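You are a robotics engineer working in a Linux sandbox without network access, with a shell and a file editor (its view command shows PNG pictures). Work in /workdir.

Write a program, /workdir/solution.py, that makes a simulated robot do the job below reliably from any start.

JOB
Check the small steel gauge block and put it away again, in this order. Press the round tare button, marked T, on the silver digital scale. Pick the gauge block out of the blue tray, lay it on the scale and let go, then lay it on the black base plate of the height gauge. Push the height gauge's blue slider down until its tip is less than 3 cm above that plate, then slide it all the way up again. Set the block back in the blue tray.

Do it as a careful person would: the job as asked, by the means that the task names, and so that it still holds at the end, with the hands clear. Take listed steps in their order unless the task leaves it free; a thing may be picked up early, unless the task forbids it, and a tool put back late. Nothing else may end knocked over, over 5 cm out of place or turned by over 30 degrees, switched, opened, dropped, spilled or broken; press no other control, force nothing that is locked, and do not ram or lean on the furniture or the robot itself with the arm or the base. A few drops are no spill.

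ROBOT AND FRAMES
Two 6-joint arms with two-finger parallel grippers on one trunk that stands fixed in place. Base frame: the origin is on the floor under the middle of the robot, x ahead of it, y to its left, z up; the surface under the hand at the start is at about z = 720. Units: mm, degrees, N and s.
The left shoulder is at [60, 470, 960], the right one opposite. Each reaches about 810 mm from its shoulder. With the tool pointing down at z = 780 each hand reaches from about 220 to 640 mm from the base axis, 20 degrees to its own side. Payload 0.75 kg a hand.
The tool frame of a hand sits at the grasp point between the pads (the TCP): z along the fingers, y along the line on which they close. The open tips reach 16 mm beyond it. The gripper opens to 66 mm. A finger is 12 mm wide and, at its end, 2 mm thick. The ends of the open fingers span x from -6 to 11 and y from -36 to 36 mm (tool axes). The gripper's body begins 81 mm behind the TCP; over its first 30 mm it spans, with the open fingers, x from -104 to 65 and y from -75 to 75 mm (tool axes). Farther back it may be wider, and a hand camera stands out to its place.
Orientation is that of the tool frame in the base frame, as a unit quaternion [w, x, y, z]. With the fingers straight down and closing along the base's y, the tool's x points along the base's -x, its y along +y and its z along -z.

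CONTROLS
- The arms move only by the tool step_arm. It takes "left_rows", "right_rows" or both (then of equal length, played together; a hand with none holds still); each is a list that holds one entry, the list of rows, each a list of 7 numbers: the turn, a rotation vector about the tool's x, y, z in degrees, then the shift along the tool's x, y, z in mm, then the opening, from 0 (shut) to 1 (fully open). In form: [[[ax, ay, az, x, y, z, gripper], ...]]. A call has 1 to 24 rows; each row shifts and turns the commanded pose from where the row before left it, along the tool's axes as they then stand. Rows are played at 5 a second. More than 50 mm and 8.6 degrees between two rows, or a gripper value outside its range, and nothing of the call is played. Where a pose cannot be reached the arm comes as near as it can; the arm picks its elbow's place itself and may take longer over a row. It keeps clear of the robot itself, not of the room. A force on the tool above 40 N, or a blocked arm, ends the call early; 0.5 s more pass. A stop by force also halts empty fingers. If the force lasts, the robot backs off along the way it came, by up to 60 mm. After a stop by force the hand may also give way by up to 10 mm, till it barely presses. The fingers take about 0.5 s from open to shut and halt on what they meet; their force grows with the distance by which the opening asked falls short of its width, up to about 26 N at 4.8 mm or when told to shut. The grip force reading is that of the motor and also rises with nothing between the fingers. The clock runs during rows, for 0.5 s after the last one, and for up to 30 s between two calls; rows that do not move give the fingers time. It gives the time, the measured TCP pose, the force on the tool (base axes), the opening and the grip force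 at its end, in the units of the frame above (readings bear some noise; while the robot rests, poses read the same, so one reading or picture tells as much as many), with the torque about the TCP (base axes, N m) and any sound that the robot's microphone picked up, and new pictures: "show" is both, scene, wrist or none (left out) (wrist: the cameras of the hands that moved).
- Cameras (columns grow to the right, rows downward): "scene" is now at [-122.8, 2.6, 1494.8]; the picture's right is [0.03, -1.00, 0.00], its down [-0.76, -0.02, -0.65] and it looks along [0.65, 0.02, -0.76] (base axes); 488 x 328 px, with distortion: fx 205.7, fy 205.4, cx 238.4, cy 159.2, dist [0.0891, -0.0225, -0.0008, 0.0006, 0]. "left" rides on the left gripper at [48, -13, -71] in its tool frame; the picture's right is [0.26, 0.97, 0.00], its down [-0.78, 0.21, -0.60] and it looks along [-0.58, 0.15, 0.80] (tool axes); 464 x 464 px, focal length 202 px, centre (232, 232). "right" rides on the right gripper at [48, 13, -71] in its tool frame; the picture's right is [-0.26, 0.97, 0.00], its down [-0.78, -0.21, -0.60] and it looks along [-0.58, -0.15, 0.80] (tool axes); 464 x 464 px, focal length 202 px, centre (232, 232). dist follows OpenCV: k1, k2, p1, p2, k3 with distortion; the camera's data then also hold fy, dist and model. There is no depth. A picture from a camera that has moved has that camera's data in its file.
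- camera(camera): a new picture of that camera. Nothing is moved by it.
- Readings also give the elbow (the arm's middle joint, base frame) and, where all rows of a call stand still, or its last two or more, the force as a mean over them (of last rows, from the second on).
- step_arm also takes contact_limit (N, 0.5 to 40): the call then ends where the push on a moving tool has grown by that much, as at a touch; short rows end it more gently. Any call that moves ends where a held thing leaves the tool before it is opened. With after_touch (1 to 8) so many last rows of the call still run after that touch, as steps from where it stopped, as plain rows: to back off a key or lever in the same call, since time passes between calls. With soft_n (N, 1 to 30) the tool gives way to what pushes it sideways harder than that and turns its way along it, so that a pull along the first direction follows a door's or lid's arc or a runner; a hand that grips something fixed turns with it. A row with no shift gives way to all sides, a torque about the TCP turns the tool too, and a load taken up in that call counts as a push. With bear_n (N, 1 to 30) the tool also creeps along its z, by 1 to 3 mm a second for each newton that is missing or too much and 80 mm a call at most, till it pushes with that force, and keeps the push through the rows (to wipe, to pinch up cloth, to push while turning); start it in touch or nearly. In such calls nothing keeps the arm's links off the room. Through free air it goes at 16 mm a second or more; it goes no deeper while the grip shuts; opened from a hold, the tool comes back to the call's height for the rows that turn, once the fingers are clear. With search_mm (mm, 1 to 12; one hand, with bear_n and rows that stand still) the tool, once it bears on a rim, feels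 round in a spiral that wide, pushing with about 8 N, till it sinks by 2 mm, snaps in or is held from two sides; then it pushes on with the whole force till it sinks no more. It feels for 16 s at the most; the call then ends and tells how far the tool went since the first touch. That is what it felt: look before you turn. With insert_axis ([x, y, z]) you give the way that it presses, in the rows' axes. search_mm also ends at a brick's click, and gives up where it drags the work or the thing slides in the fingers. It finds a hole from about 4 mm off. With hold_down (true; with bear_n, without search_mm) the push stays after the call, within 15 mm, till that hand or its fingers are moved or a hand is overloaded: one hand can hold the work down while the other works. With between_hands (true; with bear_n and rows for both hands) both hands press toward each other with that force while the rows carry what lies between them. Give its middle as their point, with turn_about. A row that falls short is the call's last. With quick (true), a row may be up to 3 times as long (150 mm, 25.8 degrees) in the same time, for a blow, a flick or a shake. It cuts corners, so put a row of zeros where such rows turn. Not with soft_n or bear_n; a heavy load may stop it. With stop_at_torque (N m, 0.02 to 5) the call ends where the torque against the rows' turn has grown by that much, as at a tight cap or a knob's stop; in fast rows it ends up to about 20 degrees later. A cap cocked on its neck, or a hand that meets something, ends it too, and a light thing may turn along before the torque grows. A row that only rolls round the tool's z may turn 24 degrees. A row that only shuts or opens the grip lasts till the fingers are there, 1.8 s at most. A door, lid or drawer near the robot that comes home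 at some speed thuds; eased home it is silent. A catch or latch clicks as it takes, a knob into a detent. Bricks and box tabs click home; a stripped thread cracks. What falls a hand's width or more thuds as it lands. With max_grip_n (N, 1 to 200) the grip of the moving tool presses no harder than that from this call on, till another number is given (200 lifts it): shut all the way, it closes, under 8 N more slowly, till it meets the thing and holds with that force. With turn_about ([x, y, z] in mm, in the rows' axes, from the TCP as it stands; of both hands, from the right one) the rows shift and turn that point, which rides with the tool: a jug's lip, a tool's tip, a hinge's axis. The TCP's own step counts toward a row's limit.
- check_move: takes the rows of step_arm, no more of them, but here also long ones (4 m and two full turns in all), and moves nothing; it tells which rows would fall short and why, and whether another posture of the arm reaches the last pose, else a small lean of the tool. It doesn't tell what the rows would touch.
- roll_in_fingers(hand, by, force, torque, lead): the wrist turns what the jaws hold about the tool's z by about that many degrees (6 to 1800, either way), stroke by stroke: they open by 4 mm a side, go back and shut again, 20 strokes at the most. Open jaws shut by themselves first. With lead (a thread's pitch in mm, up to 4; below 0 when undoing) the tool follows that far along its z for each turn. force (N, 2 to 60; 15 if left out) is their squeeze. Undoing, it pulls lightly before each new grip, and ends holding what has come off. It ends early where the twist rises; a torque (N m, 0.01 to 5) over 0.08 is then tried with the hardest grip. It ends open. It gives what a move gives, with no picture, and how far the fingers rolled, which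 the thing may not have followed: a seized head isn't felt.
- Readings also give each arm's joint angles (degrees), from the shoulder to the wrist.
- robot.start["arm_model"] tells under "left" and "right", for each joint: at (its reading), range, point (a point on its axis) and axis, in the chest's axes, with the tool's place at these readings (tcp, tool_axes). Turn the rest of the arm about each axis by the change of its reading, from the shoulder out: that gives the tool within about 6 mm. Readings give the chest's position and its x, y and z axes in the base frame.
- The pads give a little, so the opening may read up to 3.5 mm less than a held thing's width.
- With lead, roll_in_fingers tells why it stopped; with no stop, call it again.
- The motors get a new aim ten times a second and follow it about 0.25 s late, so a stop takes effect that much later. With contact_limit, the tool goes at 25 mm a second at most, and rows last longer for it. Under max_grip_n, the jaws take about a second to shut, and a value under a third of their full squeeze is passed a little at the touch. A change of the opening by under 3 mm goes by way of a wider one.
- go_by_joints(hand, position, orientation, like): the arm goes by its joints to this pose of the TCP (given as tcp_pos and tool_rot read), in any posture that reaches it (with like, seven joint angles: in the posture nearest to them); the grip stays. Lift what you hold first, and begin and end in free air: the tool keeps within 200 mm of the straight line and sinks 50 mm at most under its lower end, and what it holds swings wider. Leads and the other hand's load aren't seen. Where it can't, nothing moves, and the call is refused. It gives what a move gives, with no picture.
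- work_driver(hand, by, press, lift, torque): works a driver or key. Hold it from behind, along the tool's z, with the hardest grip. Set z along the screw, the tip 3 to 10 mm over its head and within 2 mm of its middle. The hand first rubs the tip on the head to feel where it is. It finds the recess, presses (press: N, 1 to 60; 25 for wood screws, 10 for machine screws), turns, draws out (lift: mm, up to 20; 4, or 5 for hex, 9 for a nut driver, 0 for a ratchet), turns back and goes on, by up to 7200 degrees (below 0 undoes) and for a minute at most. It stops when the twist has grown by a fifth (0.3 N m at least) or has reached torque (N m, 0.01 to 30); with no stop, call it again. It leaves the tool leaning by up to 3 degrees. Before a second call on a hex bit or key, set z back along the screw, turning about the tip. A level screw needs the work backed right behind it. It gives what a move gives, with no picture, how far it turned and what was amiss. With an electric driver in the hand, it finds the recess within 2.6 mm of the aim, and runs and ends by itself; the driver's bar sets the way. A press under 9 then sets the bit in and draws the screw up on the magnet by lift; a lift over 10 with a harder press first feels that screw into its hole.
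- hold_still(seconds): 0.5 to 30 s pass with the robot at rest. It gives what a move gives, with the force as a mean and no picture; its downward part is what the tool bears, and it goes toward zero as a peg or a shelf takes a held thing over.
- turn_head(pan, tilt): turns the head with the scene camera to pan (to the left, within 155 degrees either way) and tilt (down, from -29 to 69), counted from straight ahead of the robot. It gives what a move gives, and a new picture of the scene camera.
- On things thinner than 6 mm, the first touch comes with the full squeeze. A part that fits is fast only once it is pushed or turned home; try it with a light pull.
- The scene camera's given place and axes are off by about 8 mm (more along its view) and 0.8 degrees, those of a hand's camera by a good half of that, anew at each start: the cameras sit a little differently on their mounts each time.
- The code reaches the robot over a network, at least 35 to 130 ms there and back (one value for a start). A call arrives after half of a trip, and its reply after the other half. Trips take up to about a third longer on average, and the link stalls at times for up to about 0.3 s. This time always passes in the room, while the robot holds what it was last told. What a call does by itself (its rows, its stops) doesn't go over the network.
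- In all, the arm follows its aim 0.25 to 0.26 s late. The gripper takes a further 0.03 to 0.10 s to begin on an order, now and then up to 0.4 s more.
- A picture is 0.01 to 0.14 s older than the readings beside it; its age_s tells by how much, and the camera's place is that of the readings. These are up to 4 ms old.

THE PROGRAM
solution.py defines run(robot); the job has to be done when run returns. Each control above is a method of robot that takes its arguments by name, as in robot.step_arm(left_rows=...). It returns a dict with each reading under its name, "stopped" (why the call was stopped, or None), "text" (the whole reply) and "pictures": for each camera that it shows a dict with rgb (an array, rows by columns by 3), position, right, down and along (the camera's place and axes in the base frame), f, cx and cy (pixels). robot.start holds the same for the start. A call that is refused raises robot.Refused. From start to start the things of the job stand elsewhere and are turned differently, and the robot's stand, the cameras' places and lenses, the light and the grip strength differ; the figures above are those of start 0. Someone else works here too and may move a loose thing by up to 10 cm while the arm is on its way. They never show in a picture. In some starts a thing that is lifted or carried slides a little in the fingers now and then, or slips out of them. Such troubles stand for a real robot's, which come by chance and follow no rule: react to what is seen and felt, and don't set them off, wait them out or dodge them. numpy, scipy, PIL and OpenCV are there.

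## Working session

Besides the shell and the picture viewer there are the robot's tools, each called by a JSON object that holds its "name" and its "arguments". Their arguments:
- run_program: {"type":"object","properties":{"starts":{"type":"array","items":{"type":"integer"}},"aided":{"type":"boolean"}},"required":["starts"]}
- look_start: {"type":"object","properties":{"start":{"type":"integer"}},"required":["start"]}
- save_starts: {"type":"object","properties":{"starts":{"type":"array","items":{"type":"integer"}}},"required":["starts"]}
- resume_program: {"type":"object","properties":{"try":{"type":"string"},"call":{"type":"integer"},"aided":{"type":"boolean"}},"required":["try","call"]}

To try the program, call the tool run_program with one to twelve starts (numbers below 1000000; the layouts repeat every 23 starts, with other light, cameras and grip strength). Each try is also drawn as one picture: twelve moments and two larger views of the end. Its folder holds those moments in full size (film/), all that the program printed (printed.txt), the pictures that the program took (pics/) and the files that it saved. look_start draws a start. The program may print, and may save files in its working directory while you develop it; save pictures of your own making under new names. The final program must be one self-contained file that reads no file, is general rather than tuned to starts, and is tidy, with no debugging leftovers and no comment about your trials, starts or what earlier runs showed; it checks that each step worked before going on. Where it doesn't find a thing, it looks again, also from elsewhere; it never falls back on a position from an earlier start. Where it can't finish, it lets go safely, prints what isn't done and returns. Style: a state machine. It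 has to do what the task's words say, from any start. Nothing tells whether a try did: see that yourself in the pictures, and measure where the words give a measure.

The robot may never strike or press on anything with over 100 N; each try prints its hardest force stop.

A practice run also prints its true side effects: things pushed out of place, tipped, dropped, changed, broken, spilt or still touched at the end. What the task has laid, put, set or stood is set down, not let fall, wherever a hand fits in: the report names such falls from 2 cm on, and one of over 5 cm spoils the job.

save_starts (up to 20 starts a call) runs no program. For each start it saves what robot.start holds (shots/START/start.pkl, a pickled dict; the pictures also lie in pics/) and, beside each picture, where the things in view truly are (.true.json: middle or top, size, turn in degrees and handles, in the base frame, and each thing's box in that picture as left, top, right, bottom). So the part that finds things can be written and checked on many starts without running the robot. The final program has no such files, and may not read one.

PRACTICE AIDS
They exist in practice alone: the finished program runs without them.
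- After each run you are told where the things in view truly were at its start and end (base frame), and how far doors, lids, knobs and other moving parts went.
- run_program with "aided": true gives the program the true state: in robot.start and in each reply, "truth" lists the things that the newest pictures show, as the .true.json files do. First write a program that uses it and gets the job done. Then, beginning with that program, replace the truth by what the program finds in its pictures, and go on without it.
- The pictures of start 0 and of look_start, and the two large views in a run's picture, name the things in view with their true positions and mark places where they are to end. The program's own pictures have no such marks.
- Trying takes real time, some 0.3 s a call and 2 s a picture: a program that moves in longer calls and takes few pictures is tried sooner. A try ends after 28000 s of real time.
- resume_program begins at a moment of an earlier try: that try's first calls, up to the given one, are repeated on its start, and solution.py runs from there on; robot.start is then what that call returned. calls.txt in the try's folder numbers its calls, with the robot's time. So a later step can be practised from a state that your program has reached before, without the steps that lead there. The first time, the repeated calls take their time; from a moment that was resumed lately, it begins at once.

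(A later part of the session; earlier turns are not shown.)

```bash
cd /workdir && cat src/j_job.py
```

```text
# ---------------------------------------------------------------- the job

class State(enum.Enum):
    FIND = "find the tray, the scale and the height gauge"
    TARE = "press the tare button"
    PICK = "pick up the block"
    DRAG = "drag the block to where it can be picked up"
    LAY = "lay the block down"
    CHECK = "check where the block lies"
    TIP = "tip the standing block flat"
    SLIDE_DOWN = "push the slider down"
    SLIDE_UP = "slide the slider up"
    CLEAR = "take the hands away"
    DONE = "done"


# The steps of the job, each with the state that begins it and the thing that the block goes to.
STEPS = [("find the things", State.FIND, None),
         ("press the tare button", State.TARE, None),
         ("lay the block on the scale", State.PICK, "scale"),
         ("lay the block on the base plate", State.PICK, "gauge"),
         ("push the slider down", State.SLIDE_DOWN, None),
         ("slide the slider up", State.SLIDE_UP, None),
         ("set the block back in the tray", State.PICK, "tray"),
         ("take the hands away", State.CLEAR, None)]
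TRIES_A_STEP = 10
HEAD_POSES = [(0, 52), (30, 50), (-30, 50), (0, 40), (55, 55), (-55, 55)]


class Job:
    def __init__(self, robot):
        self.robot = robot
        self.hands = [Hand(robot, side) for side in ("left", "right")]
        self.hand = None
        self.bench = Bench()
        self.step = 0
        self.tries = collections.Counter()
        self.grip = None
        self.fork = None
        self.first_sight = None
        self.lost_at = None
        self.glances = []

    def run(self):
        actions = {State.FIND: self.find, State.TARE: self.tare, State.PICK: self.pick, State.DRAG: self.drag,
                   State.LAY: self.lay, State.CHECK: self.check, State.TIP: self.tip,
                   State.SLIDE_DOWN: self.slide_down, State.SLIDE_UP: self.slide_up, State.CLEAR: self.clear}
        state = State.FIND
        while state is not State.DONE:
            self.tries[self.step, state] += 1
            if self.tries[self.step, state] > TRIES_A_STEP:
                self.give_up()
                return
            try:
                state = actions[state]()
            except (Trouble, self.robot.Refused) as trouble:
                print(f"Could not {state.value}: {trouble}.")
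                state = self.recover()
        print("The job is done.")

    def next_step(self):
        self.step += 1
        return STEPS[self.step][1] if self.step < len(STEPS) else State.DONE

    @property
    def target(self):
        return STEPS[self.step][2]

    # ------------------------------------------------------------ moving and looking

    def park(self, hand):
        hand.travel(Pose((330, hand.arm.shoulder[1], 1120), pointing(0, 0)), self.bench.all())

    def use(self, hand):
        """Make this the working hand, with the other one out of the way."""
        if self.hand not in (None, hand):
            self.park(self.hand)
        self.hand = hand

    def turn_head(self, pan, tilt):
        return head_view(self.robot.turn_head(pan=pan, tilt=tilt)["pictures"]["scene"])

    def look_over(self, names):
        """Find things with the head camera, turning the head until each has been seen well."""
        best = dict.fromkeys(names, 0.0)
        for pan, tilt in HEAD_POSES:
            view = self.turn_head(pan, tilt)
            self.first_sight = self.first_sight or view
            for name in [name for name in names if best[name] < SURE]:
                thing = self.bench.overview(view, name)
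                if thing and thing.score > max(best[name], 0.3):
                    self.bench.update(name, thing)
                    best[name] = thing.score
            if min(best.values()) >= SURE:
                return
        if missing := [name for name in names if not best[name]]:
            raise Trouble(f"the {' and the '.join(missing)} did not show")

    def find_anew(self, name):
        """Doubt where a thing was taken to be, and search the whole bench for it."""
        self.bench.mistakes[name].append(self.bench.things[name].place)
        if self.hand:
            self.park(self.hand)
        self.look_over([name])

    def look_at(self, name, pose, distance=130):
        """Take the working hand to where it sees a working pose, and find the thing if the pose is at it."""
        for farther in (0, 70):
            self.hand.travel(plan_vantage(self.hand, self.bench, pose, distance + farther), self.bench.all())
            if not self.hand.laden and self.hand.opening < FULL_OPENING:
                self.hand.set_opening(FULL_OPENING)
            view = self.hand.view()
            if self.bench.survey(view, name) or self.bench.things[name].distance(pose.place) > 35:
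                self.hand.level = view.level
                return view
        self.find_anew(name)
        raise Trouble(f"the {name} was not where it had been")

    def track(self, name):
        """Find a thing again from close by; tells whether it shows there."""
        view = self.hand.view()
        found = self.bench.track(view, self.bench.things[name], 16)
        if found is None or found.score < SURE:
            return False
        self.bench.update(name, found)
        self.hand.level = view.level
        return True

    def aim_at(self, name, plan):
        """Look from near the pose that plan gives, until that pose holds still; returns the last plan."""
        for _ in range(3):
            try:
                hand, pose, choice = plan()
            except Trouble:
                self.find_anew(name)
                raise
            self.use(hand)
            before = self.bench.things[name]
            self.look_at(name, pose)
            after = self.bench.things[name]
            if norm(after.place - before.place) < 40 and abs(wrap(after.yaw - before.yaw)) < 12:
                break
        return choice

    # ------------------------------------------------------------ the states

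    def find(self):
        for hand in self.hands:
            hand.mount.measure(self.robot.start["pictures"][hand.side], self.robot.start[f"{hand.side}_grip_width"])
            self.park(hand)
            hand.measure_mount()
        self.look_over(MODELS)
        self.hands = rank_hands(self.hands, self.bench)
        return self.next_step()

    def tare(self):
        def plan():
            hand, *style = plan_press(self.hands, self.bench)
            return hand, button_pose(self.bench.things["scale"], *style), style

        def button():
            return button_pose(self.bench.things["scale"], *style)

        style = self.aim_at("scale", plan)
        hand = self.hand
        hand.opening = 0
        for height in (45, 16):
            hand.settle(button().raised(height), 2.5)
            if not self.track("scale"):
                raise Trouble("the scale was not where it had been")
        hand.settle(button().raised(10), 1.5)
        hand.sink(button(), 8, 8, click=True)
        pressed = hand.clicked
        if pressed:
            hand.move([hand.pose.raised(-3.5)])
        hand.settle(hand.pose.raised(60), 10, 15)
        if not pressed:
            raise Trouble("the button did not click")
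        return self.next_step()

    def leads(self):
        """Place, reach and least proof of each look for the block: where it was, what has changed, the things."""
        tops = [self.bench.things[name].to_world(TOPS[name][0]) for name in TOPS]
        last = tops[0] if self.lost_at is None else self.lost_at
        yield last, 180, LIKELY
        self.park(self.hand)
        for place in changed_places(self.first_sight, self.turn_head(*HEAD_POSES[0]), last):
            yield place, 80, FAINT
        for place in [last] + sorted(tops, key=lambda top: norm(top - last)):
            yield place, 180, FAINT

    def glance(self, place):
        """A view of a place from a new side, or None if no hand gets near it."""
        hand, pose = plan_glance(self.hands, self.bench, place, self.glances)
        if hand is None:
            return None
        self.glances.append(pose)
        self.use(hand)
        return self.look_at(self.bench.nearest(place), pose)

    def seek_block(self):
        """Follow the leads until the block shows plainly, or in two looks."""
        bench = self.bench
        for place, reach, least in self.leads():
            view = self.glance(place)
            if view and bench.spot_block(view, place, reach, least):
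                if bench.block.score > PLAIN:
                    return
                view = self.glance(bench.block.place)
                if view and bench.spot_block(view, bench.block.place, 30, LIKELY):
                    return
                bench.forget_block()
        raise Trouble("the block did not show")

    def lose_block(self, why):
        self.lost_at = self.bench.block.place
        self.bench.forget_block()
        return Trouble(why)

    def see_block(self, view, distance):
        """Find the block in the working hand's view; tells whether it lies within that distance of before."""
        before = self.bench.block
        if not self.bench.find_block(view):
            raise self.lose_block("the block was not where it had been")
        self.hand.level, after = view.level, self.bench.block
        return (after.model is before.model and norm(after.place - before.place) < distance
                and abs(wrap(after.yaw - before.yaw, 180)) < 12)

    def close_in(self, pose, heights):
        """Come down over a pose that goes with the block, and look at the block from each of these heights."""
        for height in heights:
            self.hand.settle(pose().raised(height), 2.5)
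            if not self.see_block(self.hand.view(), 16):
                raise Trouble("the block has moved")

    def pick(self):
        bench = self.bench

        def grasp():
            return grip_pose(bench.block.place, heading + wrap(bench.block.yaw - heading, 90), tilt)

        if bench.block is None:
            self.seek_block()
        _, hand, tilt, quarter, opening = Carries(self.hands, bench, self.target).best(bench.block)
        if hand is None:
            return State.DRAG
        heading = bench.block.yaw + 90 * quarter
        self.use(hand)
        if not self.see_block(self.look_at(bench.landmark, grasp()), 20):
            return State.PICK
        hand.opening = opening
        self.close_in(grasp, (48, 16))
        trail = hand.sink(grasp(), -1, 4)
        if trail is not None:
            if hand.pose.place[2] > grasp().place[2] + 4:
                raise Trouble("something holds the fingers up")
            hand.ease(trail)
        hand.set_opening(0)
        thickness = 2 * bench.block.model.half[1 - quarter % 2]
        if not -4.5 < hand.width - thickness < 0.7:
            hand.set_opening(opening)
            raise self.lose_block("the fingers did not get a proper hold")
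        self.grip = Grip(bench.block.model, tilt, quarter, opening, hand.pose.place[2] - grasp().place[2])
        hand.laden, bench.block, self.glances = True, None, []
        hand.settle(hand.pose.raised(max(BENCH + 85 - hand.pose.place[2], 35)), 10, 10, step=15)
        return State.LAY

    def pull(self, hand, heading, tilt, shift):
        """Put a fingertip on the block, if that is still where it was, and draw it along."""
        bench = self.bench

        def touch():
            return drag_pose(bench.block, heading, tilt)

        self.use(hand)
        if not self.see_block(self.look_at(bench.landmark, touch()), 20):
            return
        self.close_in(touch, [55])
        hand.set_opening(0)
        hand.settle(touch().raised(30), 2)
        hand.settle(touch().raised(12), 2)
        if hand.sink(touch(), 7, 5) is None or hand.pose.place[2] > touch().place[2] + 6:
            raise Trouble("the fingertip did not come down on the block")
        start = hand.pose
        hand.move(start.line_to(start.shifted(shift * (1 + 5 / norm(shift))), 4))
        bench.block = bench.block.moved(*(hand.pose.place - start.place)[:2])
        hand.settle(hand.pose.raised(50), 8, 12)
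        self.see_block(self.look_at(bench.landmark, touch()), 20)

    def drag(self):
        try:
            way = plan_drag(self.hands, self.bench, self.target)
        except Trouble as trouble:
            raise self.lose_block(trouble) from None
        self.pull(*way)
        return State.PICK

    def tip(self):
        self.pull(*plan_tip(self.hands, self.bench))
        return State.CHECK

    def lay(self):
        bench, hand, grip, name = self.bench, self.hand, self.grip, self.target

        def plan():
            _, spot, heading = cheapest([plan_lay(hand, bench, name, grip.tilt, grip.quarter, grip.opening)], name)
            return hand, grip_pose(bench.things[name].to_world(spot), heading, grip.tilt), (spot, heading)

        def goal():
            return grip_pose(bench.things[name].to_world(spot), heading, grip.tilt).raised(grip.height)

        spot, heading = self.aim_at(name, plan)
        hand.settle(goal().raised(52), 4)
        if not self.track(name):
            before = goal()
            self.look_at(name, before)
            if norm(goal().place - before.place) > 15:
                raise Trouble(f"the {name} has moved")
            hand.settle(goal().raised(52), 4)
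        hand.settle(goal().raised(14), 3)
        trail = hand.sink(goal(), 14, 4)
        if trail is None:
            raise Trouble("the block met nothing to lie on")
        hand.ease(trail)
        self.let_go()
        x, y, z = bench.things[name].to_world(spot)
        bench.block, bench.support = Thing(grip.model, x, y, heading - 90 * grip.quarter, z), name
        hand.settle(hand.pose.raised(50), 8, 12)
        return State.CHECK

    def let_go(self):
        self.hand.laden = False
        self.hand.set_opening(self.grip.opening)

    def check(self):
        bench = self.bench
        self.see_block(self.look_at(bench.landmark, self.hand.pose.raised(-45)), 20)
        if not bench.lies_on(self.target, bench.block.place, BEDS):
            raise Trouble("the block lies beside its place")
        if bench.block.model is not BLOCK and self.tries[self.step, State.TIP] < 3:
            return State.TIP
        return self.next_step()

    def fork_at(self, travel):
        return fork_pose(self.bench.things["gauge"], travel, *self.fork)

    def read_slider(self):
        view = self.hand.view()
        travel = self.bench.measure_slider(view)
        if travel is None:
            raise Trouble("the slider did not show")
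        self.hand.level = view.level
        return travel

    def fork_slider(self):
        """Put the fingers above and below the slider's tab; returns how far it is down."""
        def plan():
            hand, self.fork = plan_fork(self.hands, self.bench)
            return hand, self.fork_at(self.bench.things["gauge"].travel), None

        self.aim_at("gauge", plan)
        travel = self.read_slider()
        self.hand.opening = 50
        for distance in (60, 36):
            self.hand.settle(self.fork_at(travel).backed(distance), 2.5, 4)
            travel = self.read_slider()
        self.hand.settle(self.fork_at(travel).backed(12), 2.5, 5, step=8)
        self.hand.settle(self.fork_at(travel), 2.5, 5, step=8)
        return travel

    def stroke(self, path):
        """Move the forked fingers, and reckon how far that takes the slider."""
        gauge, play = self.bench.things["gauge"], fork_play(self.fork.tilt)
        try:
            self.hand.move(path)
        finally:
            middle = self.fork_at(0).place[2] - self.hand.pose.place[2]
            gauge.travel = float(np.clip(np.clip(gauge.travel, middle - play, middle + play), 0, STROKE))

    def leave_slider(self):
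        self.hand.set_opening(FULL_OPENING)
        middle, self.fork = self.fork_at(self.bench.things["gauge"].travel), None
        for distance in (7, 15, 24, 36, 60):
            self.hand.move(self.hand.pose.line_to(middle.backed(distance), 8))

    def slide_down(self):
        start = self.fork_slider()
        self.hand.set_opening(FORK_OPENING)
        end = SLIDE + fork_play(self.fork.tilt)
        for travel in [*stages(start, end, 20), end]:
            self.stroke(self.hand.pose.line_to(self.fork_at(travel), 7))
        self.hand.set_opening(FULL_OPENING)
        height = TIP[2] - self.read_slider() - PLATE_TOP
        if height > 26:
            raise Trouble(f"the tip is still {height:.0f} mm above the plate")
        return self.next_step()

    def slide_up(self):
        start = self.bench.things["gauge"].travel if self.fork else self.fork_slider()
        hand, gauge = self.hand, self.bench.things["gauge"]
        start -= fork_play(self.fork.tilt) - 3
        hand.set_opening(FORK_OPENING)
        for _ in range(3):
            if hand.pose.place[2] < self.fork_at(start).place[2] - 9:
                self.stroke(hand.pose.line_to(self.fork_at(start), 8))
        top = -fork_play(90) - 3
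        for travel in [*stages(start, top + 8, 18), top + 3, top, top]:
            tilt = lifting_tilt(hand, gauge, travel, self.fork.bearing, self.fork.roll, hand.joints(hand.pose)[1])
            self.fork = self.fork._replace(tilt=tilt)
            self.stroke(hand.pose.line_to(self.fork_at(travel), 6))
            if gauge.travel < 3 and hand.finger_force > 4.5:
                break
        for _ in range(3):
            if hand.finger_force > 3.5:
                hand.move([hand.pose.raised(-6)])
        self.leave_slider()
        travel = self.read_slider()
        if travel > 2:
            raise Trouble(f"the slider is still {travel:.0f} mm down")
        return self.next_step()

    def clear(self):
        self.park(self.hand)
        return self.next_step()

    # ------------------------------------------------------------ troubles

    def recover(self):
        """Back the working hand away from what it was at; returns the state to go on in."""
        hand = self.hand
        if hand is not None:
            if hand.laden and hand.width < 5:
                hand.laden, self.lost_at = False, hand.pose.to_world(PAD) * (1, 1, 0) + BENCH * EZ
            with contextlib.suppress(Trouble, self.robot.Refused):
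                if self.fork:
                    self.leave_slider()
                elif hand.pose.place[2] < BENCH + 100:
                    hand.settle(hand.pose.raised(BENCH + 100 - hand.pose.place[2]), 10, 12)
            self.fork = None
        return State.LAY if hand is not None and hand.laden else STEPS[self.step][1]

    def give_up(self):
        """Set down what is held, take the hands away and say what is left undone."""
        self.recover()
        with contextlib.suppress(Trouble, self.robot.Refused):
            if self.hand is not None and self.hand.laden:
                self.hand.sink(self.hand.pose.raised(BENCH + 15 - self.hand.pose.place[2]), 10, 4)
                self.let_go()
                self.recover()
        with contextlib.suppress(Trouble, self.robot.Refused):
            if self.hand is not None:
                self.park(self.hand)
        print("Not done: " + "; ".join(step[0] for step in STEPS[self.step:]) + ".")


def run(robot):
    Job(robot).run()
```

```bash
cd /workdir && cat src/a_head.py src/b_models.py src/h_bench.py
```

```text
"""Tare the scale, weigh and gauge the steel block, and put it back in its tray.

Things are found by fitting wire models of them to the edges in the pictures.  The same fit
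tells how the hand really lies to the bench, so the arms' soft joints are made up for at each
look.  Poses are chosen by reach and clearance, and a state machine runs and checks the steps.
"""
import collections
import contextlib
import copy
import enum
import functools
import itertools
import math

import cv2
import numpy as np
from scipy.spatial.transform import Rotation

BENCH = 720.0
EX, EY, EZ = np.eye(3)


# ---------------------------------------------------------------- geometry

def turn(vector):
    """Rotation matrix of a rotation vector in degrees."""
    return cv2.Rodrigues(np.radians(np.asarray(vector, float)))[0]


def turn_vector(rot):
    return Rotation.from_matrix(rot).as_rotvec(degrees=True)


def yawed(angle):
    return turn(angle * EZ)


def wrap(angle, period=360.0):
    return (angle + period / 2) % period - period / 2


def nearest_rotation(matrix):
    u, _, v = np.linalg.svd(matrix)
    return u @ v


def norm(vector):
    return float(np.linalg.norm(vector))


def span(reach, step):
    return np.arange(-int(reach / step), int(reach / step) + 1) * float(step)


def stages(start, end, step):
    return np.linspace(start, end, 1 + math.ceil(abs(end - start) / step))[1:]


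def grid(*axes):
    return np.array(list(itertools.product(*axes)), float)


def axes_of(picture):
    return np.array([picture["right"], picture["down"], picture["along"]], float).T


class Pose:
    """Place and turn of a tool."""

    def __init__(self, place, rot):
        self.place = np.array(place, float)
        self.rot = rot

    def to_world(self, local):
        return np.asarray(local) @ self.rot.T + self.place

    def to_local(self, points):
        return (np.asarray(points) - self.place) @ self.rot

    def shifted(self, vector):
        return Pose(self.place + vector, self.rot)

    def raised(self, height):
        return self.shifted(height * EZ)

    def backed(self, distance):
        return self.shifted(-distance * self.rot[:, 2])

    def line_to(self, other, step, degrees=7.0):
        """Evenly spaced poses on the straight way to another one."""
        shift, twist = other.place - self.place, turn_vector(other.rot @ self.rot.T)
        count = max(1, math.ceil(norm(shift) / step), math.ceil(norm(twist) / degrees))
        return [Pose(self.place + shift * i / count, turn(twist * i / count) @ self.rot) for i in range(1, count + 1)]


# ---------------------------------------------------------------- models of the things

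# What sets the inside of an outline off from its outside: weights of (light, blue, green).
ANY, BLUE, DARK, PALE = range(4)
CONTRAST = [None, (0, 1, 0), (-0.6, 0, 0), (0.1, -0.7, 0)]
EDGE = np.dtype([("at", "3f4"), ("along", "3f4"), ("out", "3f4"), ("face1", "3f4"), ("face2", "3f4"),
                 ("kind", "i4"), ("flat", "?"), ("slides", "?")])


def edge_points(at, along, out, face1, face2, kind, flat=False):
    edges = np.zeros(len(at), EDGE)
    for name, value in zip(EDGE.names, (at, along, out, face1, face2, kind, flat)):
        edges[name] = value
    return edges


def rounded(centre, u, v, half_u, half_v, radius, step):
    """Points and outward directions round a rectangle with rounded corners."""
    points, outs = [], []
    for a, b, half_a, half_b in ((u, v, half_u, half_v), (v, -u, half_v, half_u),
                                 (-u, -v, half_u, half_v), (-v, u, half_v, half_u)):
        count = round(2 * (half_b - radius) / step)
        for i in range(count):
            points.append(a * half_a + b * (half_b - radius) * ((2 * i + 1) / count - 1))
            outs.append(a)
        count = round(math.pi / 2 * radius / step)
        for i in range(count):
            angle = (i + 0.5) / count * math.pi / 2
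            outs.append(a * math.cos(angle) + b * math.sin(angle))
            points.append(a * (half_a - radius) + b * (half_b - radius) + radius * outs[-1])
    return np.add(centre, points), np.array(outs)


def mark(centre, u, v, half_u, half_v, radius, kind, step):
    """The outline of something printed on a face."""
    at, out = rounded(centre, u, v, half_u, half_v, radius, step)
    face = np.cross(u, v)
    return edge_points(at, np.cross(face, out), out, face, face, kind, True)


def rim(centre, half_x, half_y, radius, kind, step, up=1):
    """The level edge round the top (up 1) or the foot (up -1) of a body."""
    at, out = rounded(centre, EX, EY, half_x, half_y, radius, step)
    return edge_points(at, np.cross(EZ, out), out + up * EZ, out, up * EZ, kind)


def cuboid(centre, half, kind, step):
    parts = [rim(np.add(centre, up * half[2] * EZ), half[0], half[1], 0, kind, step, up) for up in (1, -1)]
    count = round(2 * half[2] / step)
    for sx, sy in itertools.product((1, -1), repeat=2):
        at = [np.add(centre, np.multiply(half, (sx, sy, (2 * i + 1) / count - 1))) for i in range(count)]
        if at:
            parts.append(edge_points(at, EZ, sx * EX + sy * EY, sx * EX, sy * EY, kind))
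    return np.concatenate(parts)


def sliding(edges):
    edges["slides"] = True
    return edges


class Model:
    """Edges, solid boxes (centre, half size, slides) and plain faces (points, surface) of a thing."""

    def __init__(self, edges, boxes, faces=(), symmetry=360, error=0.0):
        self.edges = np.concatenate(edges)
        self.boxes = boxes
        self.faces = faces
        self.symmetry = symmetry
        self.error = error


class Thing:
    """A model standing level at a place; travel is how far its sliding part is down."""

    def __init__(self, model, x, y, yaw, z=BENCH, travel=0.0):
        self.model = model
        self.place = np.array([x, y, z], float)
        self.yaw = yaw
        self.travel = travel
        self.score = self.seen = self.evidence = 0.0

    def moved(self, dx=0.0, dy=0.0, dyaw=0.0, dtravel=0.0):
        return Thing(self.model, self.place[0] + dx, self.place[1] + dy, self.yaw + dyaw,
                     self.place[2], self.travel + dtravel)

    def to_world(self, local):
        return np.asarray(local) @ yawed(self.yaw).T + self.place

    def to_local(self, points):
        return (points - self.place) @ yawed(self.yaw)

    def edge_places(self):
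        edges = self.model.edges
        return edges["at"] - np.outer(edges["slides"], self.travel * EZ)

    def boxes(self):
        for centre, half, slides in self.model.boxes:
            yield np.subtract(centre, slides * self.travel * EZ), np.array(half, float)

    def distance(self, points):
        """Distance of each point from the solid parts, below 0 inside."""
        local = self.to_local(points)
        nearest = np.full(local.shape[:-1], np.inf)
        for centre, half in self.boxes():
            gap = np.abs(local - centre) - half
            outside = np.linalg.norm(np.maximum(gap, 0), axis=-1)
            nearest = np.minimum(nearest, outside + np.minimum(gap.max(-1), 0))
        return nearest

    def hides(self, points, eye):
        """Which points have a solid part between them and the eye."""
        start = self.to_local(points)
        way = self.to_local(eye) - start
        way[np.abs(way) < 1e-6] = 1e-6
        hidden = np.zeros(len(points), bool)
        for centre, half in self.boxes():
            half = np.maximum(half - 1.5, 0.3)
            low, high = (centre - half - start) / way, (centre + half - start) / way
            enter, leave = np.minimum(low, high).max(1), np.maximum(low, high).min(1)
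            hidden |= (enter < leave) & (enter < 1) & (enter * np.linalg.norm(way, axis=1) > 4)
        return hidden


TRAY_FLOOR, TRAY_RIM, PAN_TOP, PLATE_TOP = 4.0, 35.0, 18.0, 40.0
BUTTON = np.array([-86.0, -55.3, 21.0])
TAB, TAB_HALF = np.array([62.0, -50.0, 192.0]), (13.0, 13.5, 6.0)
TIP, STROKE = np.array([8.0, 0.0, 130.0]), 90.0

TRAY = Model(
    [rim((0, 0, TRAY_RIM), 72.5, 57, 8.5, BLUE, 7), rim((0, 0, 1), 70.8, 55.2, 7.5, BLUE, 9, -1)],
    [((s * 71, 0, 17.5), (1.5, 57.5, 17.5), 0) for s in (1, -1)]
    + [((0, s * 56, 17.5), (72.5, 1.5, 17.5), 0) for s in (1, -1)] + [((0, 0, 2), (72, 57, 2), 0)],
    [(grid((-50, 0, 50), (-38, 38), [25]), "blue plastic")], 180)
SCALE = Model(
    [rim((0, 0, 17.5), 110, 84.8, 20.3, ANY, 11), mark((-86.2, 0, PAN_TOP), EX, EY, 12.1, 30.5, 0, ANY, 6.2),
     mark(BUTTON - 2 * EZ, EX, EY, 9, 9, 9, DARK, 3.5)],
    [((0, 0, 9), (110, 85, 9), 0)],
    [(grid((-48, -10, 30, 70), (-55, 0, 55), [PAN_TOP]), "steel")])
GAUGE = Model(
    [cuboid((0, 0, 20), (90, 85, 20), ANY, 13.1), rim((67.7, 0, 52.7), 20, 29, 0, DARK, 8),
     rim((67.7, 0, PLATE_TOP), 20, 29, 0, DARK, 8, -1), cuboid((66.3, 0, 162), (5.2, 12, 108), ANY, 13)[-68:],
     cuboid((66.3, 0, 277), (10, 16, 1.8), DARK, 8), sliding(cuboid((62, 0, 193), (19, 32.8, 29), BLUE, 7)),
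     sliding(mark((41.5, 0, 198.8), EZ, EY, 10.4, 27.7, 0, PALE, 5)), sliding(cuboid(TAB, TAB_HALF, ANY, 6))],
    [((0, 0, 20), (90, 85, 20), 0), ((67.7, 0, 46), (20, 29, 6), 0), ((66.3, 0, 160), (5.2, 12, 119), 0),
     ((62, 0, 193), (19, 32.8, 29), 1), ((22, 0, 168), (22, 5, 5), 1), ((8, 0, 148), (4, 4, 18), 1),
     (TAB, TAB_HALF, 1)],
    [(grid((-60, -25, 10), (-55, 0, 55), [PLATE_TOP]), "stone")], error=1.0)


def block_model(half):
    centre = half[2] * EZ
    top = grid((-0.65, -0.35, 0.35, 0.65), (-0.45, 0, 0.45), [2]) * half
    model = Model([cuboid(centre, half, ANY, 2.5)], [(centre, half, 0)], [(top, "polish")], symmetry=180)
    model.half = np.array(half)
    return model


BLOCK = block_model((17.5, 10, 4.5))
BLOCK_LIES = [BLOCK, block_model((17.5, 4.5, 10)), block_model((10, 4.5, 17.5))]
MODELS = {"tray": TRAY, "scale": SCALE, "gauge": GAUGE}
# Where a block can lie on each thing: middle and half size of the whole top, and of the part meant for it.
TOPS = {"tray": ((0, 0, TRAY_FLOOR), (70, 55)), "scale": ((0, 0, PAN_TOP), (115, 90)),
        "gauge": ((0, 0, PLATE_TOP), (95, 90))}
BEDS = {"tray": TOPS["tray"], "scale": ((18, 0, PAN_TOP), (70, 73)), "gauge": ((-27, 0, PLATE_TOP), (60, 75))}


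# ---------------------------------------------------------------- what is known of the bench

FINE = (9, 6, 4, 3, 2, 1.5)
SURE = 0.42
# Proofs of a block: worth a second look, enough where it is expected, enough anywhere.
FAINT, LIKELY, PLAIN = 0.14, 0.23, 0.36


def plane(reach, step):
    return grid(span(reach, step), span(reach, step), [0])


def best_fit(view, tries, spread, level_spread, reaches, others=()):
    """The best (thing, level) that these tries lead to, or (None, None); a steep level is less likely."""
    fits = [view.fit([guess], [spread], level, level_spread, reaches, others) for guess, level in tries]
    return max(((things[0], level) for things, level in fits), default=(None, None),
               key=lambda fit: fit[0].evidence - (norm(fit[1][:2]) / 60) ** 2)


def head_view(picture):
    """The view of the head camera, blind where the robot's own platform is."""
    eye = np.array(picture["position"], float)
    view = View(picture, axes_of(picture), eye, eye)
    platform = cv2.convexHull(view.pixels(grid((-100, 182), (-620, 620), [835])).astype(np.int32))
    view.clear &= cv2.fillConvexPoly(np.zeros(view.clear.shape, np.uint8), platform, 1) == 0
    return view


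def changed_places(before, after, centre):
    """The three places about a centre where two views of the head camera differ most."""
    old, new = (view.channels[0] - np.median(view.channels[0]) for view in (before, after))
    change = np.maximum(np.maximum(new - cv2.dilate(old, None), cv2.erode(old, None) - new), 0)
    places = plane(400, 5) + (centre[0], centre[1], BENCH + 15)
    weights = after.sample(cv2.GaussianBlur(change, (0, 0), 1.5) * after.clear, after.pixels(places))
    weights *= ramp(np.linalg.norm(places - centre, axis=1), 500, 120)
    for _ in range(3):
        place = places[weights.argmax()]
        weights[np.linalg.norm(places - place, axis=1) < 70] = 0
        yield place


class Bench:
    """The things as last seen, and the block with the name of what it lies on."""

    def __init__(self):
        self.things = {}
        self.block = self.support = None
        self.mistakes = collections.defaultdict(list)

    def all(self, but=None):
        return [thing for name, thing in self.things.items() if name != but]

    def trust(self, name, thing):
        """Lowered for each time that the named thing was taken to be there, and was not."""
        return 0.85 ** sum(norm(place - thing.place) < 25 for place in self.mistakes[name])

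    def nearest(self, place):
        return min(self.things, key=lambda name: self.things[name].distance(place))

    @property
    def landmark(self):
        """The name of the thing that the block's place is reckoned from."""
        return self.support or self.nearest(self.block.place)

    def update(self, name, thing):
        if self.block and name == self.landmark:
            old = self.things[name]
            x, y, z = thing.to_world(old.to_local(self.block.place))
            self.block = Thing(self.block.model, x, y, self.block.yaw + thing.yaw - old.yaw, z)
        self.things[name] = thing

    def overview(self, view, name):
        """The best match for a thing on the whole bench, facing the robot and clear of the others; or None."""
        shifts = grid(np.arange(170, 850, 14), span(750, 14), [0])
        guess = Thing(MODELS[name], 0, 0, 0, travel=self.things[name].travel if name in self.things else 0)
        for other in self.all(but=name):
            shifts = shifts[other.distance(guess.place + shifts) > 40]
        found = []
        for guess, level in view.search(guess, shifts, span(90, 7.5), [view.level], 2, 20, by_surface=True):
            (thing,), level = view.fit([guess], [(20, 20, 10, 5)], level, (0.5, 0.5, 8), (4, 3, 2, 1.5, 1))
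            thing.score = view.proof(thing, level) * self.trust(name, thing)
            found.append(thing)
        return max(found, key=lambda thing: thing.score, default=None)

    def survey(self, view, name):
        """Find a thing near where it was, and the view's level with it; tells whether it was found."""
        guess, others = self.things[name], self.all(but=name)
        like_before, any_level = view.level + plane(3, 3), grid(span(6, 3), span(6, 3), (0, 8))
        tries = [(guess, view.level)]
        for reach, angle, levels in ((42, 6, like_before), (42, 6, any_level), (140, 30, like_before)):
            tries += view.search(guess, plane(reach, 6), span(angle, 5), levels, 4, 5)
            best, level = best_fit(view, tries, (30, 30, 8, 4), (4, 4, 12), FINE, others)
            if best.score > SURE + 0.06:
                break
            tries = [(best, level)]
        if best.score < SURE or best.seen < 0.15:
            return False
        found = {name: best}
        for other in [key for key in self.things if key != name]:
            tries = view.search(self.things[other], plane(54, 6), span(4, 4), [level], 4, 3)
            thing, _ = best_fit(view, tries, (20, 20, 5, 0), (3, 3, 6), FINE, list(found.values()))
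            if thing and thing.score > SURE and thing.seen > 0.25:
                found[other] = thing
        things, view.level = view.fit(list(found.values()), [(15, 15, 3, 0)] * len(found), level, (4, 4, 12), FINE[1:])
        if things[0].score < best.score - 0.1:
            found, things, view.level = {name: best}, [best], level
        for key, thing in zip(found, things):
            self.update(key, thing)
        return True

    def track(self, view, thing, reach):
        """The thing found again within reach of where it was, and the view's level with it; or None."""
        tries = view.search(thing, plane(reach, 2), span(8, 4), [view.level], 2, 4) + [(thing, view.level)]
        others = [other for other in self.all() if other is not thing]
        found, level = best_fit(view, tries, (8, 8, 5, 0), (0.7, 0.7, 4), FINE[2:], others)
        if found.score < 0.34 or found.evidence < 0.04 or norm(found.place - thing.place) > reach + 2:
            return None
        view.level = level
        return found

    def measure_slider(self, view):
        """How far the slider is down, from the view of the gauge; None if it doesn't show."""
        gauge = self.things["gauge"]
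        guesses = [gauge.moved(dtravel=travel - gauge.travel) for travel in np.arange(-3, STROKE + 4, 3)]
        guesses.sort(key=lambda guess: -view.rate(guess, plane(8, 2), view.level, 3).max())
        tilts = view.level + grid(span(4, 2), span(4, 2), [0])
        tries = [(guess, view.level) for guess in guesses[:3]]
        tries += [t for guess in guesses[:2] for t in view.search(guess, plane(12, 3), span(3, 3), tilts, 3, 2)]
        found, level = best_fit(view, tries, (10, 10, 4, 6), (3, 3, 6), FINE[1:])
        if found.score < SURE:
            return None
        view.level = level
        self.update("gauge", found)
        return found.travel

    def spot_block(self, view, centre, reach, least):
        """Take the clearest block about a place, lying on anything in any way, if its proof is at least that."""
        rest, found = view.apart_from(self.all()), []
        for support, model in itertools.product([*self.things, None], BLOCK_LIES):
            guess = Thing(model, centre[0], centre[1], 0, BENCH + (TOPS[support][0][2] if support else 0))
            shifts = plane(reach, 3)
            shifts = shifts[self.lies_on(support, guess.place + shifts)]
            if not len(shifts):
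                continue
            for guess, level in rest.search(guess, shifts, np.arange(0, 180, 10), [view.level], 2, 8, by_surface=True):
                (block,), level = rest.fit([guess], [(5, 5, 8, 0)], level, (0, 0, 2), FINE[2:], self.all())
                block.score = rest.block_proof(block, level, self.all()) * self.trust("block", block)
                found.append((block.score * (1 if model is BLOCK else 0.85), block, support))
        score, block, support = max(found, key=lambda option: option[0], default=(0, None, None))
        if score >= least:
            self.block, self.support = block, support
        return score >= least

    def find_block(self, view):
        """Look for the block where it was, which needs little proof, and else all about; tells whether it shows."""
        rest, centre = view.apart_from(self.all()), self.block.place
        block = self.track(rest, self.block, 14)
        if not (block and block.evidence > 0.07 and rest.likeness(block)[0] > 0.4
                and self.lies_on(self.support, block.place)):
            return self.spot_block(view, centre, 130, (LIKELY + PLAIN) / 2)
        proof = rest.block_proof(block, rest.level, self.all())
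        if proof > PLAIN or not self.spot_block(view, centre, 130, max(PLAIN, proof + 0.15)):
            self.block, view.level = block, rest.level
        return True

    def forget_block(self):
        self.mistakes["block"].append(self.block.place)
        self.block = None

    def lies_on(self, support, places, areas=TOPS):
        if support is None:
            return np.all([thing.distance(places + 2 * EZ) > 4 for thing in self.all()], axis=0)
        centre, half = areas[support]
        return (np.abs(self.things[support].to_local(places) - centre)[..., :2] < half).all(-1)
```

```bash
cd /workdir && cat src/g_hand.py src/i_plan.py
```

```text
# ---------------------------------------------------------------- a hand

class Trouble(Exception):
    """A step did not go as it should."""


class Hand:
    """One arm and gripper; its poses are the readings set right by the level of its last look."""

    def __init__(self, robot, side):
        self.robot, self.side = robot, side
        self.arm = Arm(side)
        self.level = np.zeros(3)
        self.opening = FULL_OPENING
        self.laden = False
        self.note(robot.start)
        self.mount = Mount(robot.start["pictures"][side], self.read)

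    def note(self, reply):
        self.reply = reply
        w, x, y, z = reply[f"{self.side}_tool_rot"]
        self.read = Pose(reply[f"{self.side}_tcp_pos"], Rotation.from_quat([x, y, z, w]).as_matrix())
        self.width = reply[f"{self.side}_grip_width"]
        self.finger_force = reply[f"{self.side}_finger_force"]
        self.upward_force = reply[f"{self.side}_contact_force"][2]
        self.clicked = "click" in str(reply.get("heard"))

    @property
    def pose(self):
        return Pose(self.read.place + self.level[2] * EZ, turn(self.level * (1, 1, 0)) @ self.read.rot)

    def as_read(self, pose):
        return Pose(pose.place - self.level[2] * EZ, turn(self.level * (-1, -1, 0)) @ pose.rot)

    def joints(self, pose):
        return self.arm.joints(self.as_read(pose))

    def follow(self, path, rest=1, **options):
        """Play a path of poses, then some rows at rest; returns why it was cut short, or None."""
        poses = [self.read] + [self.as_read(pose) for pose in path]
        steps = [[*turn_vector(a.rot.T @ b.rot), *a.to_local(b.place)] for a, b in zip(poses, poses[1:])]
        rows = [[*map(float, step), self.opening / FULL_OPENING] for step in steps + [[0] * 6] * rest]
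        for first in range(0, len(rows), 24):
            self.note(self.robot.step_arm(**{f"{self.side}_rows": [rows[first:first + 24]]}, **options))
            if self.reply["stopped"]:
                break
        return self.reply["stopped"]

    def move(self, path, rest=1):
        stopped = self.follow(path, rest)
        if self.laden and self.width < 5:
            raise Trouble("the block slipped out of the fingers")
        if stopped:
            raise Trouble(f"the {self.side} arm was stopped: {stopped}")

    def settle(self, pose, across, upright=6.0, step=25):
        """Go straight to a pose, and correct until the readings are that near to it."""
        for _ in range(6):
            miss, twist = pose.place - self.pose.place, turn_vector(pose.rot @ self.pose.rot.T)
            if norm(miss[:2]) < across and abs(miss[2]) < upright and norm(twist) < 2.5:
                return
            self.move(self.pose.line_to(pose, step))
        if norm(pose.place - self.pose.place) > across + upright + 6:
            raise Trouble(f"the {self.side} hand did not get to its place")

    def sink(self, goal, beyond, push, click=False):
        """Sink in short steps on the upright line through the goal, and at most that far beyond it.

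        Ends at a touch: when the force has grown by push, the tool stays behind its command, or it clicks.
        Returns how far the tool then trails its command, or None if it met nothing.
        """
        trail, free = 0.0, 6.0
        while (left := self.pose.place[2] - goal.place[2]) > -beyond:
            aim = goal.raised(left - np.clip(left / 2, 2.5, 6))
            self.move([aim])
            short = self.pose.place[2] - aim.place[2]
            trail = max(short + (trail if short > 1 else 0), 0) if self.upward_force > 2 else 0
            if self.upward_force > free + push or trail > push + (1 if left < 4 else 12) or (click and self.clicked):
                return trail
            if short < 1 and left > 6:
                free = max(free, self.upward_force)
        return None

    def ease(self, trail):
        """Take the press off what the tool bears on."""
        self.move([self.pose.raised(trail + 3)])

    def set_opening(self, opening):
        self.opening = opening
        self.follow([], rest=4)

    def picture(self):
        self.follow([], show="wrist")
        return self.reply["pictures"][self.side]

    def measure_mount(self):
        self.mount.measure(self.picture(), self.width)

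    def view(self):
        picture = self.picture()
        view = View(picture, self.read.rot @ self.mount.rot, self.read.to_world(self.mount.eye), self.read.place,
                    self.mount.blind(picture, self.width, self.laden))
        view.level = self.level
        return view

    def outline(self, pose, opening):
        """Points on the hand and along the underside of the forearm."""
        elbow, wrist = self.arm.elbow_and_wrist(self.arm.joints(pose))
        return np.vstack([pose.to_world(hand_points(round(opening))), np.linspace(elbow, wrist, 8) - 45 * EZ])

    def strain(self, poses, things, opening):
        """How ill these working poses suit the arm: 0 is at ease, infinite is out of the question."""
        spare = min(self.arm.spare(self.joints(pose)) for pose in poses)
        if spare < 1:
            return math.inf
        room = math.inf
        for pose in poses:
            points = self.outline(pose, opening)
            far = np.linalg.norm(pose.to_local(points) * (1, 0, 1) - FINGERTIP, axis=1)
            room = min(room, (clearances(points, things, BENCH) * 80 / np.clip(far, 1, 80))[far > 25].min())
        if room < 4:
            return math.inf
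        return (max(10 - spare, 0) / 5) ** 2 + (max(25 - room, 0) / 10) ** 2

    def route(self, goal, things):
        """The most direct way to a pose that keeps clear of the things."""
        start, step = self.pose, 25 if self.laden else 42
        tall = max(things, key=lambda thing: thing.model.edges["at"][:, 2].max(), default=PLATFORM)

        def room(pose):
            return clearances(self.outline(pose, max(self.opening, self.width)), things, CLUTTER_TOP).min()

        def via(pose, back, height):
            away = (pose.place - tall.place) * (1, 1, 0)
            return self.arm.within_reach(pose.raised(height - pose.place[2]).shifted(back * away / max(norm(away), 1)))

        def margin(path):
            joints = np.array([self.joints(pose) for pose in [start] + path])
            if np.abs(np.diff(joints, axis=0)).max() > 25:
                return -math.inf
            if min(map(self.arm.spare, joints)) < min(self.arm.spare(joints[0]), 0):
                return -math.inf
            return min(room(pose) - min(25, *(r - 2 + 0.25 * norm(pose.place - end.place) for end, r in ends))
                       for pose in path)

        def paths():
            line, swing = (functools.partial(way, step=step) for way in (Pose.line_to, self.arm.swing))
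            yield line(start, goal)
            top = max(start.place[2], goal.place[2])
            for lift, back in sorted(itertools.product((0, 30, 80, 160, 290), (0, 60, 130)), key=sum):
                a, b = via(start, back, top + lift), via(goal, back, top + lift)
                for legs, middle in ((line, line), (line, swing), (swing, swing)):
                    yield legs(start, a) + middle(a, b) + legs(b, goal)

        ends = [(start, room(start)), (goal, room(goal))]
        best, best_margin = None, -12
        for path in paths():
            found = margin(path)
            if found >= 0:
                return path
            if found > best_margin:
                best, best_margin = path, found
        if best is None:
            raise Trouble(f"there is no clear way for the {self.side} hand")
        return best

    def travel(self, goal, things):
        path = self.route(goal, things)
        self.move([pose for a, b in zip([self.pose] + path, path) for pose in a.line_to(b, 48, 8.4)])
        self.settle(goal, 10, 12)


# ---------------------------------------------------------------- choosing poses

TILTS = (8, 14, 20, 25, 30, 36, 42)
TIP_GAP = 3.5
SLIDE = 70.0
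FORK_OPENING = 30.0
# How the block is held: its model, the tool's tilt, quarter turns, opening and height over the planned one.
Grip = collections.namedtuple("Grip", "model tilt quarter opening height")
# How the fingers straddle the slider's tab: their heading from the gauge's, their tilt and their roll.
Fork = collections.namedtuple("Fork", "bearing tilt roll")


def grip_pose(place, heading, tilt):
    """The pads over a place on a level surface, with the fingertips just clear of it."""
    rot = pointing(heading, tilt)
    pose = Pose(place - rot @ PAD, rot)
    return pose.raised(place[2] + TIP_GAP - pose.to_world(TIP_CORNERS)[:, 2].min())


def touch_pose(point, heading, tilt):
    """The foremost corner of the shut fingers on a point."""
    rot = pointing(heading, tilt)
    return Pose(point - rot @ (TIP_CORNERS[1] - 1.5 * EX), rot)


def button_pose(scale, heading, tilt):
    return touch_pose(scale.to_world(BUTTON), heading, tilt)


def drag_pose(block, heading, tilt):
    return touch_pose(block.to_world(block.model.half * (0, 0, 2)), heading, tilt)


def fork_pose(gauge, travel, bearing, tilt, roll):
    """The fingers above and below the slider's tab, when it is that far down."""
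    rot = pointing(gauge.yaw + bearing, tilt, roll)
    tab = gauge.to_world(TAB - 2 * EY - travel * EZ)
    return Pose(tab - rot @ (FINGERTIP - 7 * EZ), rot)


def fork_play(tilt):
    """How far the forked fingers move from the middle before one of them meets the tab."""
    pitch = math.radians(abs(90 - tilt))
    return (FORK_OPENING / 2 - 10 * math.sin(pitch)) / math.cos(pitch) - TAB_HALF[2]


def lifting_tilt(hand, gauge, travel, bearing, roll, slope):
    """The fork's tilt at that travel for a given slope of the upper arm.

    Far out the shoulder can hold the slider's weight but not raise it, so the wrist does the lifting.
    """
    tilts = np.arange(110, 45, -8)
    slopes = [hand.joints(fork_pose(gauge, travel, bearing, tilt, roll))[1] for tilt in tilts]
    return float(np.interp(slope, np.maximum.accumulate(slopes), tilts))


def wrist_cost(hand, pose):
    twist, _, roll = hand.joints(pose)[3:]
    return (twist / 120) ** 2 + (roll / 120) ** 2


def cheapest(options, what):
    """The option, a tuple that begins with its cost, that costs least."""
    best = min(options, key=lambda option: option[0], default=(math.inf,))
    if best[0] == math.inf:
        raise Trouble(f"no hand can get at {what}")
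    return best


def plan_press(hands, bench):
    """Hand, heading and tilt for the tare button."""
    def options():
        for hand, tilt, heading in itertools.product(hands, TILTS, span(120, 15)):
            pose = button_pose(bench.things["scale"], heading, tilt)
            cost = hand.strain([pose.raised(-8), pose.raised(45)], bench.all(but="scale"), 0)
            yield cost + (tilt / 25) ** 2 + wrist_cost(hand, pose), hand, heading, tilt

    return cheapest(options(), "the tare button")[1:]


def tip_room(bench, pose, opening):
    """How near the fingers pass to a wall on their way down to a pose."""
    points = hand_points(round(opening))
    points = pose.to_world(points[points[:, 2] > -30])
    floor = points[:, 2].min()
    points = np.vstack([points + height * EZ for height in range(0, 40, 6)])
    return clearances(points[points[:, 2] > floor + 7], bench.all(), 0).min()


def grip_cost(hand, bench, pose, opening):
    """What it takes to bring the open fingers down to a pose, with no wall at or between them, nor the button."""
    room = tip_room(bench, pose, opening)
    between = pose.to_world(PAD + np.outer(span(opening / 2, 2), EY))
    if room < 6 or clearances(between, bench.all(), 0).min() < 2:
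        return math.inf
    tips = pose.to_world(grid((-1, 10), (-opening / 2 - 1, opening / 2 + 1), [16]))
    button = np.linalg.norm(tips - bench.things["scale"].to_world(BUTTON), axis=1).min()
    if button < 14:
        return math.inf
    return hand.strain([pose, pose.raised(45)], bench.all(), opening) + 4 * ramp(room, 10, 6) + 4 * ramp(button, 24, 14)


def hidden_share(hand, bench, block, pose):
    """How much of the block the things hide from the hand's camera at a pose."""
    points = block.to_world(grid((-1, 0, 1), (-1, 0, 1), [2]) * block.model.half)
    return np.any([thing.hides(points, pose.to_world(hand.mount.eye)) for thing in bench.all()], axis=0).mean()


def grasp_options(hand, bench, block, tilt):
    """Ways to grip the block: cost, quarter turns from its long axis, opening."""
    for quarter in range(4):
        pose = grip_pose(block.place, block.yaw + 90 * quarter, tilt)
        if hand.arm.spare(hand.joints(pose)) > 1 and hidden_share(hand, bench, block, pose.raised(16)) < 0.2:
            for play in (24, 14):
                opening = 2 * block.model.half[1 - quarter % 2] + play
                cost = grip_cost(hand, bench, pose, opening) + wrist_cost(hand, pose)
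                yield cost + 0.6 * (quarter % 2) + (24 - play) / 8, quarter, opening


def lay_options(hand, bench, name, tilt, quarter, opening):
    """Ways to lay the block on a thing: cost, place on the thing, heading."""
    thing, (centre, half) = bench.things[name], BEDS[name]
    free_x, free_y = np.subtract(half, 26)
    toward = thing.place - hand.arm.shoulder
    headings = math.degrees(math.atan2(toward[1], toward[0])) + span(60, 20)
    if name == "tray":
        headings = thing.yaw + 90 * quarter + np.array([0, 180, 20, -20, 160, 200, 90, 270])
    for shift, heading in itertools.product(grid(span(free_x, free_x / 2), span(free_y, free_y / 2), [0]), headings):
        pose = grip_pose(thing.to_world(centre + shift), heading, tilt)
        askew = abs(wrap(heading - 90 * quarter - thing.yaw, 180)) / 20 if name == "tray" else 0
        under_tip = 3 * ramp(norm((centre + shift - TIP)[:2]), 34, 20) if name == "gauge" else 0
        cost = (norm(shift) / 50) ** 2 + askew + under_tip + wrist_cost(hand, pose)
        yield cost, pose, centre + shift, heading


def plan_lay(hand, bench, name, tilt, quarter, opening):
    """The best way to lay the block on a thing: cost, place on the thing, heading."""
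    best = (math.inf, None, None)
    for cost, pose, spot, heading in sorted(lay_options(hand, bench, name, tilt, quarter, opening), key=lambda o: o[0]):
        if cost < best[0]:
            cost += grip_cost(hand, bench, pose, opening)
            if cost < best[0]:
                best = cost, spot, heading
    return best


class Carries:
    """The ways to carry the block to the named thing; the first of the hands is preferred."""

    def __init__(self, hands, bench, name):
        self.hands, self.bench = hands, bench
        self.lay_cost = functools.cache(lambda hand, *grip: plan_lay(hand, bench, name, *grip)[0])

    def best(self, block):
        """Cost, hand, tilt, quarter turns and opening with which the block can be both picked and laid."""
        options = [(math.inf, None, None, None, None)]
        for (rank, hand), tilt in itertools.product(enumerate(self.hands), TILTS):
            cost, *grip = min(grasp_options(hand, self.bench, block, tilt), default=(math.inf,))
            if cost < math.inf:
                cost += self.lay_cost(hand, tilt, *grip) + (tilt / 35) ** 2 + 6 * rank
                options.append((cost, hand, tilt, *grip))
        return min(options, key=lambda option: option[0])


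def free_shifts(bench, distance):
    """The shifts of that length which the block can make on what it lies on."""
    block = bench.block
    ring = block.to_world(grid(span(1, 0.5), span(1, 1), [0]) * block.model.half + 8 * EZ)
    for angle in bench.things[bench.landmark].yaw + np.arange(0, 360, 22.5):
        shift = distance * yawed(angle) @ EX
        room = [clearances(ring + share * shift, bench.all(), 0).min() for share in np.linspace(0, 1, 9)]
        if min(room) > min(room[0], 2) - 2 and bench.lies_on(bench.support, block.place + shift, BEDS):
            yield shift


def plan_pull(hands, bench, rounds):
    """Hand, heading, tilt and shift for a fingertip on the block, from the first list of (cost, shift) that allows."""
    block = bench.block

    def way_cost(hand, way):
        cost = hand.strain(way, bench.all(), 0)
        return cost if cost == math.inf else cost + 12 * ramp(min(tip_room(bench, p, 0) for p in way), 8, -1) ** 2

    def touches():
        for (rank, hand), tilt, heading in itertools.product(enumerate(hands), (3, *TILTS), span(140, 20)):
            pose = drag_pose(block, heading, tilt)
            cost = way_cost(hand, [pose, pose.raised(45)]) + wrist_cost(hand, pose) + (tilt / 30) ** 2 + 3 * rank
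            yield cost + 8 * hidden_share(hand, bench, block, pose.raised(55)), hand, heading, tilt

    def options(shift_cost, shift):
        for cost, hand, heading, tilt in best_touches if shift_cost < math.inf else ():
            way = [drag_pose(block, heading, tilt).shifted(share * shift) for share in (0.33, 0.67, 1)]
            yield cost + shift_cost + way_cost(hand, way), hand, heading, tilt, shift

    best_touches = sorted(touches(), key=lambda touch: touch[0])[:12]
    for shifts in rounds:
        if found := [option for shift in shifts for option in options(*shift) if option[0] < math.inf]:
            break
    return cheapest(found, "the block")[1:]


def plan_drag(hands, bench, name):
    """The pull that drags the block to where it can be picked up and carried to the named thing."""
    carries = Carries(hands, bench, name)
    return plan_pull(hands, bench, ([(carries.best(bench.block.moved(*shift[:2]))[0], shift)
                                     for shift in free_shifts(bench, distance)] for distance in (32, 55, 85, 125)))


def plan_tip(hands, bench):
    """The pull that tips a standing block onto a broad face, toward the middle of what it stands on."""
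    block, middle = bench.block, bench.things[bench.support].to_world(BEDS[bench.support][0])
    shifts = [side * (block.model.half[2] + 10) * yawed(block.yaw) @ EY for side in (1, -1)]
    return plan_pull(hands, bench, [[(norm(block.place + shift - middle) / 5, shift) for shift in shifts]])


def rank_hands(hands, bench):
    """The hands, with the one first that best reaches all three places of the block."""
    return sorted(hands, key=lambda hand: sum(
        min(min(plan_lay(hand, bench, name, tilt, 0, 44)[0] + (tilt / 35) ** 2 for tilt in TILTS[::2]), 50)
        for name in BEDS))


def plan_fork(hands, bench):
    """Hand, and bearing, tilt and roll, for pushing the slider down and lifting it again."""
    gauge = bench.things["gauge"]

    def strain(hand, travel, *style):
        pose = fork_pose(gauge, travel, *style)
        things = bench.all(but="gauge") + [gauge.moved(dtravel=travel - gauge.travel)]
        return hand.strain([pose, pose.backed(70)], things, 50)

    def options():
        for hand, bearing, tilt, roll in itertools.product(hands, range(0, 101, 10), (55, 62, 70, 78), (90, -90)):
            cost = sum(strain(hand, travel, bearing, tilt, roll) for travel in (SLIDE + 12, -12))
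            if cost < math.inf:
                lowest = fork_pose(gauge, SLIDE - 5, bearing, tilt, roll)
                last_tilt = lifting_tilt(hand, gauge, -15, bearing, roll, hand.joints(lowest)[1])
                cost += strain(hand, -15, bearing, last_tilt, roll) + wrist_cost(hand, lowest) / 2
                yield cost + ((tilt - 72) / 15) ** 2 + ((bearing - 50) / 60) ** 2, hand, Fork(bearing, tilt, roll)

    return cheapest(options(), "the slider")[1:]


def plan_vantage(hand, bench, pose, distance):
    """A pose about that far off a working pose, from which the hand's camera sees it."""
    options = []
    for back, up in ((1, 0), (0.7, 0.4), (0.4, 0.7), (0, 0.9), (0.6, 0), (0, 0.6)):
        vantage = pose.backed(back * distance).raised(up * distance)
        options.append((hand.strain([vantage], bench.all(), FULL_OPENING) + 3 * (1 - back), vantage))
    return cheapest(options, "a place to look from")[1]


def plan_glance(hands, bench, place, tried):
    """Hand and pose from which to look for the block about a place, other than from the tried directions."""
    options = [(math.inf, None, None)]
    for (rank, hand), tilt, heading in itertools.product(enumerate(hands), TILTS[::2], span(90, 30)):
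        pose = grip_pose(place, heading, tilt)
        cost = hand.strain([pose.backed(130)], bench.all(), FULL_OPENING) + wrist_cost(hand, pose)
        cost += sum(6 * ramp(norm(pose.backed(200).place - old.backed(200).place), 120, 0) for old in tried)
        cost += 8 * hidden_share(hand, bench, Thing(BLOCK, place[0], place[1], 0, place[2]), pose.backed(130))
        options.append((cost + (tilt / 25) ** 2 + 3 * rank, hand, pose))
    return min(options, key=lambda option: option[0])[1:]
```

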